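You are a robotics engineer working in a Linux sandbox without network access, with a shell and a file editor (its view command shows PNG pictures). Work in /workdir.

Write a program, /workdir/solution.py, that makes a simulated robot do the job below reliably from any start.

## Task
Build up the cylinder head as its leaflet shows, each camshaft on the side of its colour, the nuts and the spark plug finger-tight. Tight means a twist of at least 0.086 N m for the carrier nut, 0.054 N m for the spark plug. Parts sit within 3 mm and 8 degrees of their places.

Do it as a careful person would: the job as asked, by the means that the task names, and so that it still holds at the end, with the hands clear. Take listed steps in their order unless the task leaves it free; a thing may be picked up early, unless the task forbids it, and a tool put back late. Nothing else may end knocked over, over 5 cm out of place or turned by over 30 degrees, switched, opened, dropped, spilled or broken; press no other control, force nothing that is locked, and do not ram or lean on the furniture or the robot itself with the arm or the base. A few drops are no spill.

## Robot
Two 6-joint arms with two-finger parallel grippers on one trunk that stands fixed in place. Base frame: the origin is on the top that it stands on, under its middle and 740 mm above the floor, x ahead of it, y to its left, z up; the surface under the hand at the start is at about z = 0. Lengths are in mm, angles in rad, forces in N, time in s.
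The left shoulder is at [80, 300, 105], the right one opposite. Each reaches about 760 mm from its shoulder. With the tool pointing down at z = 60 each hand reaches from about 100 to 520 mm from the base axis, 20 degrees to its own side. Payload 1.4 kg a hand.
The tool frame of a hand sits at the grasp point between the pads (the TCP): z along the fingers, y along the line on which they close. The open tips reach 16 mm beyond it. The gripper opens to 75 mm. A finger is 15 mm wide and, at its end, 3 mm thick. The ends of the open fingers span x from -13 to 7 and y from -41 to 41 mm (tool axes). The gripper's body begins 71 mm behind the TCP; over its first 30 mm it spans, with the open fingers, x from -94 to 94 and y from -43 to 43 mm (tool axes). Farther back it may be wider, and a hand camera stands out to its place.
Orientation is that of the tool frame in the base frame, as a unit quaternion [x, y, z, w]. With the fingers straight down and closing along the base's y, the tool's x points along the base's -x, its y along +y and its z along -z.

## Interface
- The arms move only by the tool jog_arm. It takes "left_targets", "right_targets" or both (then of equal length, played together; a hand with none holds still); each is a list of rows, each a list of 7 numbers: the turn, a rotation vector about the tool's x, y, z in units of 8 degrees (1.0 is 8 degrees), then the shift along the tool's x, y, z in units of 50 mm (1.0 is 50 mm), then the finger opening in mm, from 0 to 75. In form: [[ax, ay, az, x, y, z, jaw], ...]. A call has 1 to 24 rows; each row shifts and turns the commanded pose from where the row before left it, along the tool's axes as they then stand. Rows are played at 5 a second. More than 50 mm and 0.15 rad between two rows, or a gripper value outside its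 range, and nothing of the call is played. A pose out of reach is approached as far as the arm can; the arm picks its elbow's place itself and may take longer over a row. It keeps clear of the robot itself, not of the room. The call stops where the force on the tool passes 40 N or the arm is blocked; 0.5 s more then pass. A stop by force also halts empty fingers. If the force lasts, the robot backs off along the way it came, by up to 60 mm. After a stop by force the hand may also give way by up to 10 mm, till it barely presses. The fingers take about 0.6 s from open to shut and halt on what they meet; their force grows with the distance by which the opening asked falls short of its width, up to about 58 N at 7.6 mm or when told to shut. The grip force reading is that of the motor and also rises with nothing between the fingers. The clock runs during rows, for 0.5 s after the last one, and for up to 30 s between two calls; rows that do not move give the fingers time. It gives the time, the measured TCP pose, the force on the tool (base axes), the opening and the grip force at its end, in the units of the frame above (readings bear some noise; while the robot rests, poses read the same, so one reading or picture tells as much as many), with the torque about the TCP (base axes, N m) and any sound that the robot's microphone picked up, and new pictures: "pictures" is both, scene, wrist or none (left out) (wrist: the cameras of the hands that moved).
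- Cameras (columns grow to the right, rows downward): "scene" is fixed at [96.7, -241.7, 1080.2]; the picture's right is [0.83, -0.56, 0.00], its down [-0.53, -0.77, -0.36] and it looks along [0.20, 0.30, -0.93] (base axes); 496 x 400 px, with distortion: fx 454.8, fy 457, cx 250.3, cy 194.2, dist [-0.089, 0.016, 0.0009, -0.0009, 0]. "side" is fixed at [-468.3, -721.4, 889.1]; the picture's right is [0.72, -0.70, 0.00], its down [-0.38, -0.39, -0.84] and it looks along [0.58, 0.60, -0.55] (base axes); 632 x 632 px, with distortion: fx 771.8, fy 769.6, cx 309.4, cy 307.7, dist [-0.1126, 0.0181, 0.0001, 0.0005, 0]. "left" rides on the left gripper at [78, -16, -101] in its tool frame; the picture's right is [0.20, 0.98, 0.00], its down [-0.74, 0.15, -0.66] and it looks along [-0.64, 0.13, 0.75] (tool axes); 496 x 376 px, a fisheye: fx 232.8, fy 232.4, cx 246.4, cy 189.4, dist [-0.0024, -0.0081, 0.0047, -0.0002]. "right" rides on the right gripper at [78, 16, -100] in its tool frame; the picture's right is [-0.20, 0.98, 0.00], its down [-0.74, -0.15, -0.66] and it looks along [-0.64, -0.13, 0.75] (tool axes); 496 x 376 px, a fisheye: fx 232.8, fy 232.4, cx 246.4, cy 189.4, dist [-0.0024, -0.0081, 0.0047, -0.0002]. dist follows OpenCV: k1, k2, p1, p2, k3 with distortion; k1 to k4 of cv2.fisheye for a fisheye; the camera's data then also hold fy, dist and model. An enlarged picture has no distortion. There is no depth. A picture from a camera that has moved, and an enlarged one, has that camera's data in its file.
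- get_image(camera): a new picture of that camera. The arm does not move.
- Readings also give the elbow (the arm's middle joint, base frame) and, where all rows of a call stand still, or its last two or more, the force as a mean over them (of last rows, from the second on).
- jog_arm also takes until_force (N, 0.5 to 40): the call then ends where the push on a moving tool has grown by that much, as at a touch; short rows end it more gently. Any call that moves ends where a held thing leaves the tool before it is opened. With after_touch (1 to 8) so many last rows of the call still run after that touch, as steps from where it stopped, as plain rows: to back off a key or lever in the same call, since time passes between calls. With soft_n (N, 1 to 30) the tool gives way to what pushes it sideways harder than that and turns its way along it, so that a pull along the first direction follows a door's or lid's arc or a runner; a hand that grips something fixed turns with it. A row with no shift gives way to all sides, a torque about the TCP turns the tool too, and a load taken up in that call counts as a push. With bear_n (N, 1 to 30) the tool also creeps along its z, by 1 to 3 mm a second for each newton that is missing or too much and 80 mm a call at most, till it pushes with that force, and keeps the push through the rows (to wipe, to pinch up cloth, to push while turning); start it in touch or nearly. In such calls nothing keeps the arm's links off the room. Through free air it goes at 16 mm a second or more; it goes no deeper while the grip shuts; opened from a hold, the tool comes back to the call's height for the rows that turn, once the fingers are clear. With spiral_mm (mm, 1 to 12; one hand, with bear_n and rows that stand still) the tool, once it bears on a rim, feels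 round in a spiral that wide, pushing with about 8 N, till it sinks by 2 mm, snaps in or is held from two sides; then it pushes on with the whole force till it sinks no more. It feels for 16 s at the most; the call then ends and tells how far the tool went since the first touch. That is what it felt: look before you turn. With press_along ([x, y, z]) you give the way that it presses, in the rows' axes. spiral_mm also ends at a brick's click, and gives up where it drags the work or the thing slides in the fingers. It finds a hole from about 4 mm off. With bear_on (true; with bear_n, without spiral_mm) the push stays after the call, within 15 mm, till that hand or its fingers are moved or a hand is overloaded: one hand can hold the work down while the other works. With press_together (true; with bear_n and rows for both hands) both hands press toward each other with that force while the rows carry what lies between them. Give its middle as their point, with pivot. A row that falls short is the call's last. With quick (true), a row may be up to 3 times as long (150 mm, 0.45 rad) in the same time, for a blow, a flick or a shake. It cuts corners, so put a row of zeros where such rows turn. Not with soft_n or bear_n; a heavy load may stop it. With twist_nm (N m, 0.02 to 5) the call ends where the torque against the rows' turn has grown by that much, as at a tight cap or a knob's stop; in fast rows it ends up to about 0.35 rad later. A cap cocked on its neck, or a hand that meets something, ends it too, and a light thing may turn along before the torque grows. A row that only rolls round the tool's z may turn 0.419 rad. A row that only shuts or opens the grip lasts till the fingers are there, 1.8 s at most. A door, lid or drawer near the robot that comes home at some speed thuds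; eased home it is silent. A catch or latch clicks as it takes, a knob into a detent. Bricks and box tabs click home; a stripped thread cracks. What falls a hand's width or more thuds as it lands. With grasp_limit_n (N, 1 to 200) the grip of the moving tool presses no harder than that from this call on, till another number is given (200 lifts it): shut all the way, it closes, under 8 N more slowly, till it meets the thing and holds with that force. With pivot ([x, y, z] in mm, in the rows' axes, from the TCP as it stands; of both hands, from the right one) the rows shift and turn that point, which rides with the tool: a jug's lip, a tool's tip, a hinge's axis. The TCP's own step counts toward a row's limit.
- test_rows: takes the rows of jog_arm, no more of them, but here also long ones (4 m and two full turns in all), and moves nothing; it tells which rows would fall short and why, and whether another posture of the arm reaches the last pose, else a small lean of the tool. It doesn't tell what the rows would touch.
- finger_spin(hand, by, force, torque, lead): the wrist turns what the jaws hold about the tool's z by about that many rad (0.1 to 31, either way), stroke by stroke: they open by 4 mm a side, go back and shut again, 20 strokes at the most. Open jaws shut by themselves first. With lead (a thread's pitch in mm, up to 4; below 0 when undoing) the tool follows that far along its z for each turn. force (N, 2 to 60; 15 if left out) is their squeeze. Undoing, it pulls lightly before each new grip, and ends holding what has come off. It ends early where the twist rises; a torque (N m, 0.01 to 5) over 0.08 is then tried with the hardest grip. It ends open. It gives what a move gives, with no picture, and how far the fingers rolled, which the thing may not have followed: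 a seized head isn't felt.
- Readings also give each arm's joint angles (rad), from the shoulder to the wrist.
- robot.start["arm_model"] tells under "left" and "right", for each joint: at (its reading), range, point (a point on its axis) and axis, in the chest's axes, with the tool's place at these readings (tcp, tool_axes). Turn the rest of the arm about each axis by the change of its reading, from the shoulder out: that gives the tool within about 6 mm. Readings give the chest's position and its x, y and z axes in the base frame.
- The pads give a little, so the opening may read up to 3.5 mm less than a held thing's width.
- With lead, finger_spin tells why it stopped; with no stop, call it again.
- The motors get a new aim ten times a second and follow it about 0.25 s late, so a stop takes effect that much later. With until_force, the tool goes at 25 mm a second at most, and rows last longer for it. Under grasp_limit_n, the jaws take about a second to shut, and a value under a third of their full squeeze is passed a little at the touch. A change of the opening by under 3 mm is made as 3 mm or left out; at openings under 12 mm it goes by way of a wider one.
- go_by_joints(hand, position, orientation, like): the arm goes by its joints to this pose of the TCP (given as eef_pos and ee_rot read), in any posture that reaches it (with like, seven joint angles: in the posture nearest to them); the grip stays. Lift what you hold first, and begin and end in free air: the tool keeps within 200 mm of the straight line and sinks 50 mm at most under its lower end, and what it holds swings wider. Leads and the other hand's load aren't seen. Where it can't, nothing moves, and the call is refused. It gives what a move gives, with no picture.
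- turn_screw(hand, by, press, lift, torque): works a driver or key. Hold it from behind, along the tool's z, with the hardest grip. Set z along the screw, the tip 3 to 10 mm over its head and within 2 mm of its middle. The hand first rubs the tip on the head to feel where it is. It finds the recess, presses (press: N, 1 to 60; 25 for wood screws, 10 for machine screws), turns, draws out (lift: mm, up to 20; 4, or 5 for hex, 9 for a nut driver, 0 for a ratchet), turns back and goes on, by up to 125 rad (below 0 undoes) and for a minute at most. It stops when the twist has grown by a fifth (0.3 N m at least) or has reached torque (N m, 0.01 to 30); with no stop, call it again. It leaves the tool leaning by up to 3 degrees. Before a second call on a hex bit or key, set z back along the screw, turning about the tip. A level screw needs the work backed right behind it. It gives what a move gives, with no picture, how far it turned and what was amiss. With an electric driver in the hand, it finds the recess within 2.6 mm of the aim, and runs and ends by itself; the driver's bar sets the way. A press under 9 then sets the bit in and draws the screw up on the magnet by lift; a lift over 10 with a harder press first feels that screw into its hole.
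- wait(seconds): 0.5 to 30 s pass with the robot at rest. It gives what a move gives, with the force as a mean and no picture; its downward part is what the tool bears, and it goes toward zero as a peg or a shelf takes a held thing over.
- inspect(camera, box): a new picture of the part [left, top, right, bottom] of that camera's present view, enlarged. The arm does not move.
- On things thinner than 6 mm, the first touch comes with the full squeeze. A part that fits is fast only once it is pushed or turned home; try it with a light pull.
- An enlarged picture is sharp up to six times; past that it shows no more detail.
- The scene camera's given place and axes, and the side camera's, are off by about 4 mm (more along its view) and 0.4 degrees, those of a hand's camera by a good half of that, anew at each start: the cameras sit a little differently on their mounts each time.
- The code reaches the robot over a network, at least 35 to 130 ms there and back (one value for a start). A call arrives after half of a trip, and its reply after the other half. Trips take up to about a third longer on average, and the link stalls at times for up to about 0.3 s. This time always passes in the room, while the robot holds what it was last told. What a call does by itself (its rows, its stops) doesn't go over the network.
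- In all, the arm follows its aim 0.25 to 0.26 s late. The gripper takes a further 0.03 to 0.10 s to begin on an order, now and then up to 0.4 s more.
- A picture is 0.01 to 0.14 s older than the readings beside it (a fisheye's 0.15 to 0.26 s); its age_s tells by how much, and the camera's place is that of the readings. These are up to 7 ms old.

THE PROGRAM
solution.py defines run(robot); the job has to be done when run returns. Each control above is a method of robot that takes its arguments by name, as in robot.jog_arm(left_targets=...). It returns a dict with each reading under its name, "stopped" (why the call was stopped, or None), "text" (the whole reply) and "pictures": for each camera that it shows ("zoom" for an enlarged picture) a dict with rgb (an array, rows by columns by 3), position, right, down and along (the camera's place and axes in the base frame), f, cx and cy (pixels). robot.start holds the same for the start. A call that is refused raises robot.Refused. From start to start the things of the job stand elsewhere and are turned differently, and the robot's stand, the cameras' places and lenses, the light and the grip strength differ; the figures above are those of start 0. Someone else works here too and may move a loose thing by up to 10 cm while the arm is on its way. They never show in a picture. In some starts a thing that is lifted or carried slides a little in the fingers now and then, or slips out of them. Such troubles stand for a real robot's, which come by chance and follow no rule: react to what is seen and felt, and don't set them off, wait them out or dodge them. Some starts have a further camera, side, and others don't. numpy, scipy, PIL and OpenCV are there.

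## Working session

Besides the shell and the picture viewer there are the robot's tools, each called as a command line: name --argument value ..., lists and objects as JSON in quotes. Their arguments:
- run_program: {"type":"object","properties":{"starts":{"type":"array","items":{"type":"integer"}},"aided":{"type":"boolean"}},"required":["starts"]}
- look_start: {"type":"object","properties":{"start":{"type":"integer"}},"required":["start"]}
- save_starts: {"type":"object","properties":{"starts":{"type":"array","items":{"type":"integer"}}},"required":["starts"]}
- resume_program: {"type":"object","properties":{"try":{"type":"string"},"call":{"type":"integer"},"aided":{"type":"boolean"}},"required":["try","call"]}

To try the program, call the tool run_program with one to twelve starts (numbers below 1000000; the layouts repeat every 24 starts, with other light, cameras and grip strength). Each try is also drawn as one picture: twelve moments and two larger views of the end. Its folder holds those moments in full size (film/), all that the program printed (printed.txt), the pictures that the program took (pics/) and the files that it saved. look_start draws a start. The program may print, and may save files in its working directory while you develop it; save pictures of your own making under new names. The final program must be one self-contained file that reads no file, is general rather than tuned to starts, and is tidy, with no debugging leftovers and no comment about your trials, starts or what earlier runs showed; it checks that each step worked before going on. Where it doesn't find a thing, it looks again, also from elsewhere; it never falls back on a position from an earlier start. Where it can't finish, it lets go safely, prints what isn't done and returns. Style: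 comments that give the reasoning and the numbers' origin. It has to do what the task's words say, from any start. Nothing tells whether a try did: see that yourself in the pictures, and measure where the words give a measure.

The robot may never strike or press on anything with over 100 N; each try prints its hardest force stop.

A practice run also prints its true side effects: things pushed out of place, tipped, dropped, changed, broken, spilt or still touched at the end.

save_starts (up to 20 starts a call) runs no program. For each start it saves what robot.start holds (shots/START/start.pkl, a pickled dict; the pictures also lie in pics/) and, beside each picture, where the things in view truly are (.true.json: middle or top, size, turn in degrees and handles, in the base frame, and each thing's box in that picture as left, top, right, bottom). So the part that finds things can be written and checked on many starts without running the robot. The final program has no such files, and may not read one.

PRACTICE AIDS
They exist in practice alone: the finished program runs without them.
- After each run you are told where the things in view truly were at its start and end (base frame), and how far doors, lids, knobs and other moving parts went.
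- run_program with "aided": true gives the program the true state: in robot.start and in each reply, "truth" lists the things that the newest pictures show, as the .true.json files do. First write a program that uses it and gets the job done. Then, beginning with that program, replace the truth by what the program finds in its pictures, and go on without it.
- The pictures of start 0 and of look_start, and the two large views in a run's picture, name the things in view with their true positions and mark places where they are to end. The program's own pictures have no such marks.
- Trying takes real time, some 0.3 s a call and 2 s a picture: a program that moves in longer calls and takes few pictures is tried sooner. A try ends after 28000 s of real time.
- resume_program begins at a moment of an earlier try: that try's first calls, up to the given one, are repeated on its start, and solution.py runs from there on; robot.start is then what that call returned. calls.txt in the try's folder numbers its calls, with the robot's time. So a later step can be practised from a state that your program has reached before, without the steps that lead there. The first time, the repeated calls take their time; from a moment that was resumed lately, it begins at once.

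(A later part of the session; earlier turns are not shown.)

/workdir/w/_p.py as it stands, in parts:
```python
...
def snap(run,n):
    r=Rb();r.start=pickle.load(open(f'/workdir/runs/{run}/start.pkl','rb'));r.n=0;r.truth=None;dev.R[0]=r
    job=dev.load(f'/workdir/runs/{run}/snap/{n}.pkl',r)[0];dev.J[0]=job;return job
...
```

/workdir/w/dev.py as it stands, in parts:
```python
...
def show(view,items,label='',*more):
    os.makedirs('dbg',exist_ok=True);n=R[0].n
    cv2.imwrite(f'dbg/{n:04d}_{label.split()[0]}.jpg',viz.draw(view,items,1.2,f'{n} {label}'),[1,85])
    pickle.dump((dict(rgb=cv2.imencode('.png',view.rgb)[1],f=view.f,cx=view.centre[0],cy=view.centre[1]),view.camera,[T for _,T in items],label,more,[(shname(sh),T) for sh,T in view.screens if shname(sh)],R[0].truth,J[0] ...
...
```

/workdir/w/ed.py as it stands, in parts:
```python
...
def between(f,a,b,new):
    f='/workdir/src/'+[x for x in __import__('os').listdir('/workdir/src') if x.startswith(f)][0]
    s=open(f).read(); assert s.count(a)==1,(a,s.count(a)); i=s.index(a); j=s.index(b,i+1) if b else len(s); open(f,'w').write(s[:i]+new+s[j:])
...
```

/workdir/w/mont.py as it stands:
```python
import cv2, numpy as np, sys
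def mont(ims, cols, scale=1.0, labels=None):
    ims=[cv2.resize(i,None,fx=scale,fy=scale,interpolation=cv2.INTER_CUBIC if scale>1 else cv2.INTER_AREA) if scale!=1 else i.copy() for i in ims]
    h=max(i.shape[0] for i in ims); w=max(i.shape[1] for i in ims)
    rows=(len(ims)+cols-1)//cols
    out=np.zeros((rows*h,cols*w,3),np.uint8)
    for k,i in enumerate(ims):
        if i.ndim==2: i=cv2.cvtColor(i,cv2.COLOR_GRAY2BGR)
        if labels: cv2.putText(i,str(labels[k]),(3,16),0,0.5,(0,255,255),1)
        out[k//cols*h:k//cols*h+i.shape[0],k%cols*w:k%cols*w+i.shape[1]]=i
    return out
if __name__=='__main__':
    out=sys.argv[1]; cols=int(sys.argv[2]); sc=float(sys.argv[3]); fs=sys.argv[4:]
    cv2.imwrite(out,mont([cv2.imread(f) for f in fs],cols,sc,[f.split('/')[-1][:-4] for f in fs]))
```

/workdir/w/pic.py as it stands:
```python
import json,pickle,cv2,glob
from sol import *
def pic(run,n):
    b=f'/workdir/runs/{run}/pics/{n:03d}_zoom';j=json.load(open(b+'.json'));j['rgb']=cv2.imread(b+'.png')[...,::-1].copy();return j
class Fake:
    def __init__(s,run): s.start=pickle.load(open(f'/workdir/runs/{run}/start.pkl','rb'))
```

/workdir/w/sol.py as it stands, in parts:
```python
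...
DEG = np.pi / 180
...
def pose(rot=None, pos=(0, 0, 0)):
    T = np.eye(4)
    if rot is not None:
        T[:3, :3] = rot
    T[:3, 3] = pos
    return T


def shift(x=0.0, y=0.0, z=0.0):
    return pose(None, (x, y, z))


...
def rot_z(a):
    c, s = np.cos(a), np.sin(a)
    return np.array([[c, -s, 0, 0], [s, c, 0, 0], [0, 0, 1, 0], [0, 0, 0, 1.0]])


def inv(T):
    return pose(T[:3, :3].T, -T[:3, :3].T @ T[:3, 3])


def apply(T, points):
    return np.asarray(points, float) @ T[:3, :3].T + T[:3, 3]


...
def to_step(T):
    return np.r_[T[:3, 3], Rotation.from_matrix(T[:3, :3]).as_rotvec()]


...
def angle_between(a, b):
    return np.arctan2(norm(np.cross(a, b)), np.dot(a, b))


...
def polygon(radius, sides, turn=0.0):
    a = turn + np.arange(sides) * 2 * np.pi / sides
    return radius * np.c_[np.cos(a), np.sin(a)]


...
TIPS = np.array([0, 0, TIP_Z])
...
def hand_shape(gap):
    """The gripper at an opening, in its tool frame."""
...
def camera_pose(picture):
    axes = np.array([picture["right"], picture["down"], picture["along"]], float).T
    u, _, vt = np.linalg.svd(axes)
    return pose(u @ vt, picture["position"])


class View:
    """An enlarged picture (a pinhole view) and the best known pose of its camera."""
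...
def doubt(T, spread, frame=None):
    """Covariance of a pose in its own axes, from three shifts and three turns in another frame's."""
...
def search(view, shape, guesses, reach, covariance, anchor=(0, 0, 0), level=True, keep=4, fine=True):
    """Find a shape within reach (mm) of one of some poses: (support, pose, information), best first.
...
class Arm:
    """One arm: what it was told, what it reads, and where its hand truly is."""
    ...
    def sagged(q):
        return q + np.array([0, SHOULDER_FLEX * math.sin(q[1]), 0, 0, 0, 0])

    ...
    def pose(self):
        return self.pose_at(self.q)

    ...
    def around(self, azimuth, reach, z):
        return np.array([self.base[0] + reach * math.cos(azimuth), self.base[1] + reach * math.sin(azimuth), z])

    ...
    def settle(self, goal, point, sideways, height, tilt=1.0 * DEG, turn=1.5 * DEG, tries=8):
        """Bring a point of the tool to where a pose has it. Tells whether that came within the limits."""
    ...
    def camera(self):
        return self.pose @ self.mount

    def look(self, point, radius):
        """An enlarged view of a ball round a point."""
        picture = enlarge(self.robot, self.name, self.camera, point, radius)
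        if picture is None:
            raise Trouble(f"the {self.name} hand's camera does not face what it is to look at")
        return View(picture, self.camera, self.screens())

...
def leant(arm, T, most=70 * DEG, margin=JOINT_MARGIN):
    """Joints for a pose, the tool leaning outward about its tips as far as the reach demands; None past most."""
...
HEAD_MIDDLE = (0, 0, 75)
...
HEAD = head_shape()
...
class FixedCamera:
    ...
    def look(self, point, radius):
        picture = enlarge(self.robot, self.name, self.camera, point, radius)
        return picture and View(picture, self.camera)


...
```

```bash
cd /workdir/w; ./E <<'EOF'
sub('50','''    found = search(view, hand_shape(round(arm.gap)), [arm.pose], 6,
                   lambda T: doubt(T, [3, 3, 3, 1e-4, 1e-4, 1e-4]), (0, 0, 10), level=False)
    support, T, _ = found[0]
''','''    # The camera's place is least sure along its view.
    guesses = [shift(*arm.camera[:3, 2] * depth) @ arm.pose for depth in range(-9, 10, 3)]
    support, T, _ = search(view, hand_shape(round(arm.gap)), guesses, 7,
                           lambda T: doubt(T, [3, 3, 3, 1e-4, 1e-4, 1e-4]), (0, 0, 10), False, 6)[0]
''')
sub('50','''def solve_offsets(arm, sightings, head):
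    """Fit an arm's offsets, and its foot's place, to (link angles, head in the tool frame) pairs."""''','''def sight_head(view, tool, head, sightings):
    """The head's support and pose in a view. Each earlier sighting narrows down how far off it may seem."""
    if sightings >= 2:
        return search(view, HEAD, [head], 8, lambda T: doubt(T, [3, 3, 3, 0.015, 0.015, 0.015]), HEAD_MIDDLE, False, 6)[0][:2]
    guesses = [tool @ shift(z=z) @ rot_z(a * DEG) @ inv(tool) @ head for a in range(-9, 10, 3) for z in (-8, 0, 8)]
    best = 0.0, head
    # At first the fixed camera's error and the wrist's together may come to 50 mm.
    for x, y in [(0, 0), *polygon(36, 7)][:1 if sightings else None]:
        best = max(best, search(view, HEAD, [shift(x, y) @ T for T in guesses], 25,
                                lambda T: doubt(T, [8, 8, 8, 0.05, 0.05, 0.05]), HEAD_MIDDLE, False, 6)[0][:2],
                   key=lambda found: found[0])
        if best[0] > 0.7:
            break
    return best


def solve_offsets(arm, sightings, head):
    """Fit an arm's offsets, and its foot's place, to (link angles, head in the camera's frame) pairs."""''')
sub('50','''@ head @ inv(seen)) / noise
''','''@ head
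                                       @ inv(arm.mount @ seen)) / noise
''')
between('80','''            tool, rough = arm.pose, len(sightings) < 2''','''            show(view, [(HEAD, seen)], f"cal''','''            support, seen = sight_head(view, arm.pose, head, len(sightings))
''')
sub('80','sightings.append((arm.sagged(arm.q), inv(tool) @ seen))','sightings.append((arm.sagged(arm.q), inv(view.camera) @ seen))')
sub('80','view = arm.look(apply(head, HEAD_MIDDLE), 105)','view = arm.look(apply(head, HEAD_MIDDLE), 105 if sightings else 125)')
# lifting close to the foot
sub('45','''    return leant(arm, pose(T[:3, :3], arm.around(azimuth, reach, T[2, 3] + rise)))
''','''    # Close to its foot the arm cannot fold up far enough, so the hand has to move out a little.
    for out in [reach, *np.arange(reach + 10, min(reach + rise, 230), 10)]:
        if (q := leant(arm, pose(T[:3, :3], arm.around(azimuth, out, T[2, 3] + rise)))) is not None:
            return q
    return None
''')
sub('70','''        cost += 4 * angle_between(T[:3, 2], poses[-1][:3, 2])
''','''        cost += 4 * angle_between(T[:3, 2], poses[-1][:3, 2])
        cost += 8 * max(0.95 - joints[0][2], 0)    # with the elbow nearly straight, the hand hunts up and down
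''')
sub('40','''    def settle(self, goal, point, sideways, height, tilt=1.0 * DEG, turn=1.5 * DEG, tries=8):''','''    def settle(self, goal, point, sideways, height, tilt=1.0 * DEG, turn=1.5 * DEG, tries=8, clear=False):''')
sub('40','''        # Something may be in the way, and its push is not to be taken for the joints' friction.
        self.centre, self.width = learnt
''','''        if not clear:         # something may be in the way, and its push is not to be taken for friction
            self.centre, self.width = learnt
''')
sub('80','arm.settle(above, TIPS, within, 4.0, 1.5 * DEG, 2.5 * DEG)','arm.settle(above, TIPS, within, 4.0, 1.5 * DEG, 2.5 * DEG, clear=True)')
EOF
./P <<'EOF'
from pic import pic,Fake
import time
arm=Arm(Fake('038_start21'),'right');m0=arm.mount
for n in (32,37,43,48):
    v=View(pic('038_start21',n),m0)
    f=search(v,hand_shape(75),[shift(*m0[:3,2]*d) for d in range(-9,10,3)],7,lambda T:doubt(T,[3,3,3,1e-4,1e-4,1e-4]),(0,0,10),False,6)
    print(n,[(round(s,2),T[:3,3].round(1)) for s,T,_ in f[:2]])
head=snap('038_start11',67).world.head;arm=Arm(Fake('038_start11'),'right')
for n in (31,35,39,42,46):
    p=pic('038_start11',n);v=View(p,camera_pose(p));tool=v.camera@inv(arm.mount);v.screens=[(hand_shape(75),tool)];t=time.time()
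    s,T=sight_head(v,tool,head,0);print(n,round(s,2),(to_step(inv(head)@T)*[1,1,1,57,57,57]).round(1),round(time.time()-t))
EOF
```

```text
32 [(0.93, array([ 5.1,  2. , -5.7])), (0.92, array([ 5. ,  2. , -5.5]))]
37 [(0.96, array([ 5.3,  2.1, -5.8])), (0.96, array([ 5.2,  2.1, -5.7]))]
43 [(0.92, array([ 5.3,  2.1, -5.7])), (0.92, array([ 5.3,  2.1, -5.7]))]
48 [(0.93, array([ 5.2,  2. , -6. ])), (0.93, array([ 5.2,  2. , -5.9]))]
31 0.85 [ -2.9 -37.3   1.9  -3.3   2.6   1.9] 6
35 0.84 [ -0.4 -39.8   1.8  -2.9   2.5   2.3] 6
39 0.85 [  0.1 -37.5   1.8  -3.5   2.8   1.6] 6
42 0.34 [  6.1 -20.  -18.7  -0.9   1.2  -0.5] 6
46 0.84 [ -2.1 -42.5   0.5  -3.6   2.5   1.7] 6
```

```bash
cd /workdir/w; grep -E "^(14[2-8][0-9]) +(head|height|confirm)" ../runs/038_start21/log.txt | cut -c1-100; grep -E "^(11[01][0-9]|109[0-9]) +(head|height|confirm|part)" ../runs/038_start8/log.txt | cut -c1-140; ls ../runs/038_start21/dbg | grep -E "^14(41|42|67|68)"; python3 mont.py /tmp/m.png 4 0.7 ../runs/038_start21/dbg/14{41_head,42_part,67_head,68_part}.jpg
```

```text
1422    head 0.72 25 [0.12 -0.08 -0.06]
1423   height [0.18 -0.27 2.76]
1441    head 0.61 57 [0.26 -0.12 0.28]
1442   confirm nut [-0.57 -0.15 2.57] 0.09
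1446    head 0.74 104 [0.89 -0.34 -0.34]
1458    head 0.80 97 [-0.62 -1.12 0.52]
1466    head 0.41 65 [-0.58 -0.69 0.15]
1467    head 0.79 115 [1.22 -0.73 0.28]
1468   confirm nut [-1.8 -0.41 2.97] 0.15
1472    head 0.74 106 [0.61 -0.26 0.43]
1483    head 0.76 51 [0.2 0.42 -0.13]
1484   confirm nut [-0.02 -0.03 0.5 ] 0.02
1114    head 0.83 167 [-0.5 0.87 0.3 ]
1115    part 0.83 [-0.88 1.01 2.15] [0.01 -0.17 -9.76] | T [-61. -52. 122.] off [0.9 -1. -1.6] tilt 0/0
1115   confirm nut [-1.1 0.47 2.73] 0.17
1441_head.jpg
1442_part.jpg
1467_head.jpg
1468_part.jpg
```

View /tmp/m.png

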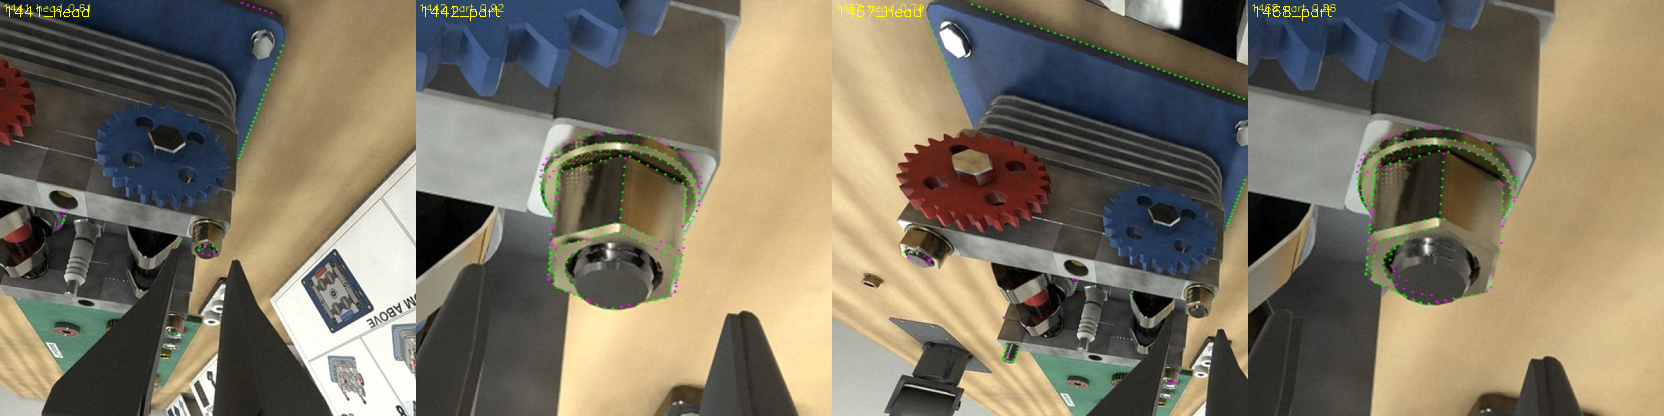

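```bash
cd /workdir; wc -l src/*.py; cat build.sh; cat w/dev.py; ls runs | tail -15
```

```text
    12 src/00_head.py
    77 src/10_geometry.py
   150 src/20_shape.py
   202 src/25_models.py
   251 src/30_view.py
   334 src/40_arm.py
   133 src/45_space.py
    54 src/50_calibrate.py
   115 src/55_kinds.py
   217 src/60_survey.py
    95 src/65_world.py
   245 src/70_plan.py
    81 src/75_closeup.py
   598 src/80_job.py
  2564 total
#!/bin/bash
cd /workdir; cat src/*.py > w/sol.py; grep -v '# DEV$' w/sol.py > w/final.py
"""development wrapper: logging, overlays, snapshots"""
import sys,pickle,time,os,io,re,glob,traceback
sys.path.insert(0,'/workdir/w')
os.environ.setdefault('OMP_NUM_THREADS','1')
import numpy as np,cv2,viz,sol
cv2.setNumThreads(1)
np.set_printoptions(precision=1,suppress=True,linewidth=200)
class Rec:
    def __init__(s,robot): s.r=robot;s.start=robot.start;s.Refused=robot.Refused;s.n=0;s.clock=0;s.f=open('rec.pkl','wb');s.wait=0;s.truth=None
    def __getattr__(s,name):
        def call(**k):
            s.n+=1;t=time.time()
            try: r=getattr(s.r,name)(**k)
            except s.r.Refused as e: log('REFUSED',name,str(e)[:200]);raise
            s.wait+=time.time()-t;s.clock=r.get('clock',s.clock)
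            pickle.dump((s.n,name,k,{a:b for a,b in r.items() if a!='pictures'}),s.f);s.f.flush()
            if r.get('truth'): s.truth=r['truth'];J[0] and note(s.truth)
            if r.get('stopped') : log('STOPPED',r['stopped'])
            if name!='test_rows':
                for l in r['text'].split('\n'):
                    if re.search('sound|hear|thud|click|crack|reach|short',l): log('TEXT',l[:200])
            return r
        return call
R=[None];N=[0];F=[None];T0=time.time()
def fmt(a): return f'{a:.2f}' if isinstance(a,(float,np.floating)) else re.sub(r'\s+',' ',str(a)).replace('[ ','[') if not isinstance(a,str) else a
def log(*a):
    if a[0]=='  paint': return
    if F[0] is None: F[0]=open('log.txt','w')
    F[0].write(f'{R[0].n if R[0] else 0} '+' '.join(map(fmt,a))+'\n');F[0].flush()
def show(view,items,label='',*more):
    os.makedirs('dbg',exist_ok=True);n=R[0].n
    cv2.imwrite(f'dbg/{n:04d}_{label.split()[0]}.jpg',viz.draw(view,items,1.2,f'{n} {label}'),[1,85])
    pickle.dump((dict(rgb=cv2.imencode('.png',view.rgb)[1],f=view.f,cx=view.centre[0],cy=view.centre[1]),view.camera,[T for _,T in items],label,more,[(shname(sh),T) for sh,T in view.screens if shname(sh)],R[0].truth,J[0].world.head),open(f'dbg/{n:04d}.pkl','wb')) if KEEP and label.split()[0] in KEEP else None
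KEEP=()
def shname(sh):
    if sh is sol.HEAD: return 'HEAD'
    for k in sol.KINDS:
        if sh is k.shape: return k.name
    for a in J[0].arms:
        if sh is sol.hand_shape(round(a.gap)): return round(a.gap)
def getview(f):
    pic,cam,Ts,label,more,scr,truth,head=pickle.load(open(f,'rb'));pic['rgb']=cv2.imdecode(pic['rgb'],1)
    K={k.name:k.shape for k in sol.KINDS};K['HEAD']=sol.HEAD
    v=sol.View(pic,cam,[(K[n] if isinstance(n,str) else sol.hand_shape(n),T) for n,T in scr])
    v.T,v.label,v.more,v.truth,v.head,v.file=Ts[0],label,more,truth,head,f
    return v
NAMES={'tappet':('bucket tappet',(0,0,11)),'spark plug':('spark plug',(0,0,36.5)),'dowel':('dowel pin',(0,0,12)),'carrier':('cam carrier',(0,0,9)),'nut':('carrier nut',(0,0,5.5)),'camshaft':('t camshaft',(0,9,0))}
J=[None]
def true(kind,T):
    """true less believed middle, both relative to the head, and true/believed tilt"""
    t=R[0].truth
    if not t: return ''
    t=t['things'] if isinstance(t,dict) else t
    if kind.name not in NAMES: return ''
    name,mid=NAMES[kind.name];head=J[0].world.head
    real=min([(365,80),(365,130),(365,380)],key=lambda h:sol.norm(h-head[:2,3]))
    if sol.norm(real-head[:2,3])>30: real=head[:2,3]
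    p=sol.apply(sol.inv(head)@T,mid);c=[x for x in t if name in x['name']]
    if not c: return 'T?'
    x=min(c,key=lambda x:sol.norm(np.array(x['centre'])-(*real,0)-p));q=np.array(x['centre'])-(*real,0)
    return f"| T {fmt(q)} off {fmt((q-p).round(1))} tilt {x['tilt']}/{np.degrees(np.arccos(min(1,T[2,2]))):.0f}"
sol.true=true
def stuck(arm,goal,space):
    os.makedirs('snap',exist_ok=True);J[0].stuck=(arm,goal,space)
    for a in J[0].arms: a.reply={k:v for k,v in a.reply.items() if k!='pictures'}
    dump(J[0],f'snap/stuck{R[0].n}.pkl');del J[0].stuck
sol.stuck=stuck
sol.log,sol.show=log,show
def table(robot):
    t={'robot':robot}
    for k in sol.KINDS: t[k.name]=k;t[k.name+'.shape']=k.shape
    return t
def dump(job,name):
    ids={id(v):k for k,v in table(job.robot).items()};ids.update({id(s):('step',i) for i,s in enumerate(sol.STEPS)})
    class P(pickle.Pickler):
        def persistent_id(s,o): return ids.get(id(o))
    with open(name,'wb') as f: P(f).dump((job,job.robot.n))
def load(name,robot):
    t=table(robot)
    class U(pickle.Unpickler):
        def persistent_load(s,k): return sol.STEPS[k[1]] if isinstance(k,tuple) else t[k]
    job,n=U(open(name,'rb')).load()
    if job.world: job.world.__dict__.setdefault('failures',[])
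    return job,n
def snap(job):
    os.makedirs('snap',exist_ok=True)
    for a in job.arms: a.reply={k:v for k,v in a.reply.items() if k!='pictures'}
    dump(job,f'snap/{job.robot.n}.pkl');log('SNAP',f'clock {job.robot.clock:.0f} real {time.time()-T0:.0f} cpu {time.process_time():.0f}')
def start(robot,resume=None):
    r=R[0]=Rec(robot)
    if not resume:
        pickle.dump(robot.start,open('start.pkl','wb'));return sol.Job(r)
    run=os.path.dirname(os.path.dirname(resume));r.start=pickle.load(open(run+'/start.pkl','rb'));pickle.dump(r.start,open('start.pkl','wb'))
    job,r.n=load(resume,r);return job
LAST={}
def note(t):
    t=t['things'] if isinstance(t,dict) else t
    for x in t:
        if 't camshaft' in x['name']:
            v=(x['tilt'],)
            if LAST.get(x['name'],(0,))!=v and x['centre'][2]<100 and x['centre'][2]>96 and not any(a.part and a.part.kind is sol.CAMSHAFT for a in J[0].arms): log('    TRUE',x['name'][:4],x['centre'],x['tilt']);LAST[x['name']]=v
def final(): return str(LAST)
def number(): return int(re.search(r'start(\d+)',os.getcwd())[1])
def main(robot,resume=None,steps=15,only=None):
    job=J[0]=start(robot,resume)
    try:
        if not resume:
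            job.begin();snap(job)
            import dettest;log('SURVEY',dettest.compare(job.world,number()))
        for k in only or (): job.install(sol.STEPS[k]);snap(job)
        while len(job.done)<steps and not only:
            job.install(sol.STEPS[len(job.done)]);snap(job)
        msg='END ok'
    except Exception as e: msg='END FAIL '+(str(e) if isinstance(e,(sol.Trouble,sol.Impasse)) else traceback.format_exc()[-700:])
    if steps==15: log('LEAVE',job.persist(job.leave,4))
    log('FINAL',final());log(msg);print(msg,len(job.done),f'calls {job.robot.n} real {time.time()-T0:.0f} cpu {time.process_time():.0f}')
037_start7
037_start8
037_start9
038_start1
038_start10
038_start11
038_start12
038_start14
038_start2
038_start21
038_start3
038_start4
038_start5
038_start6
038_start8
```

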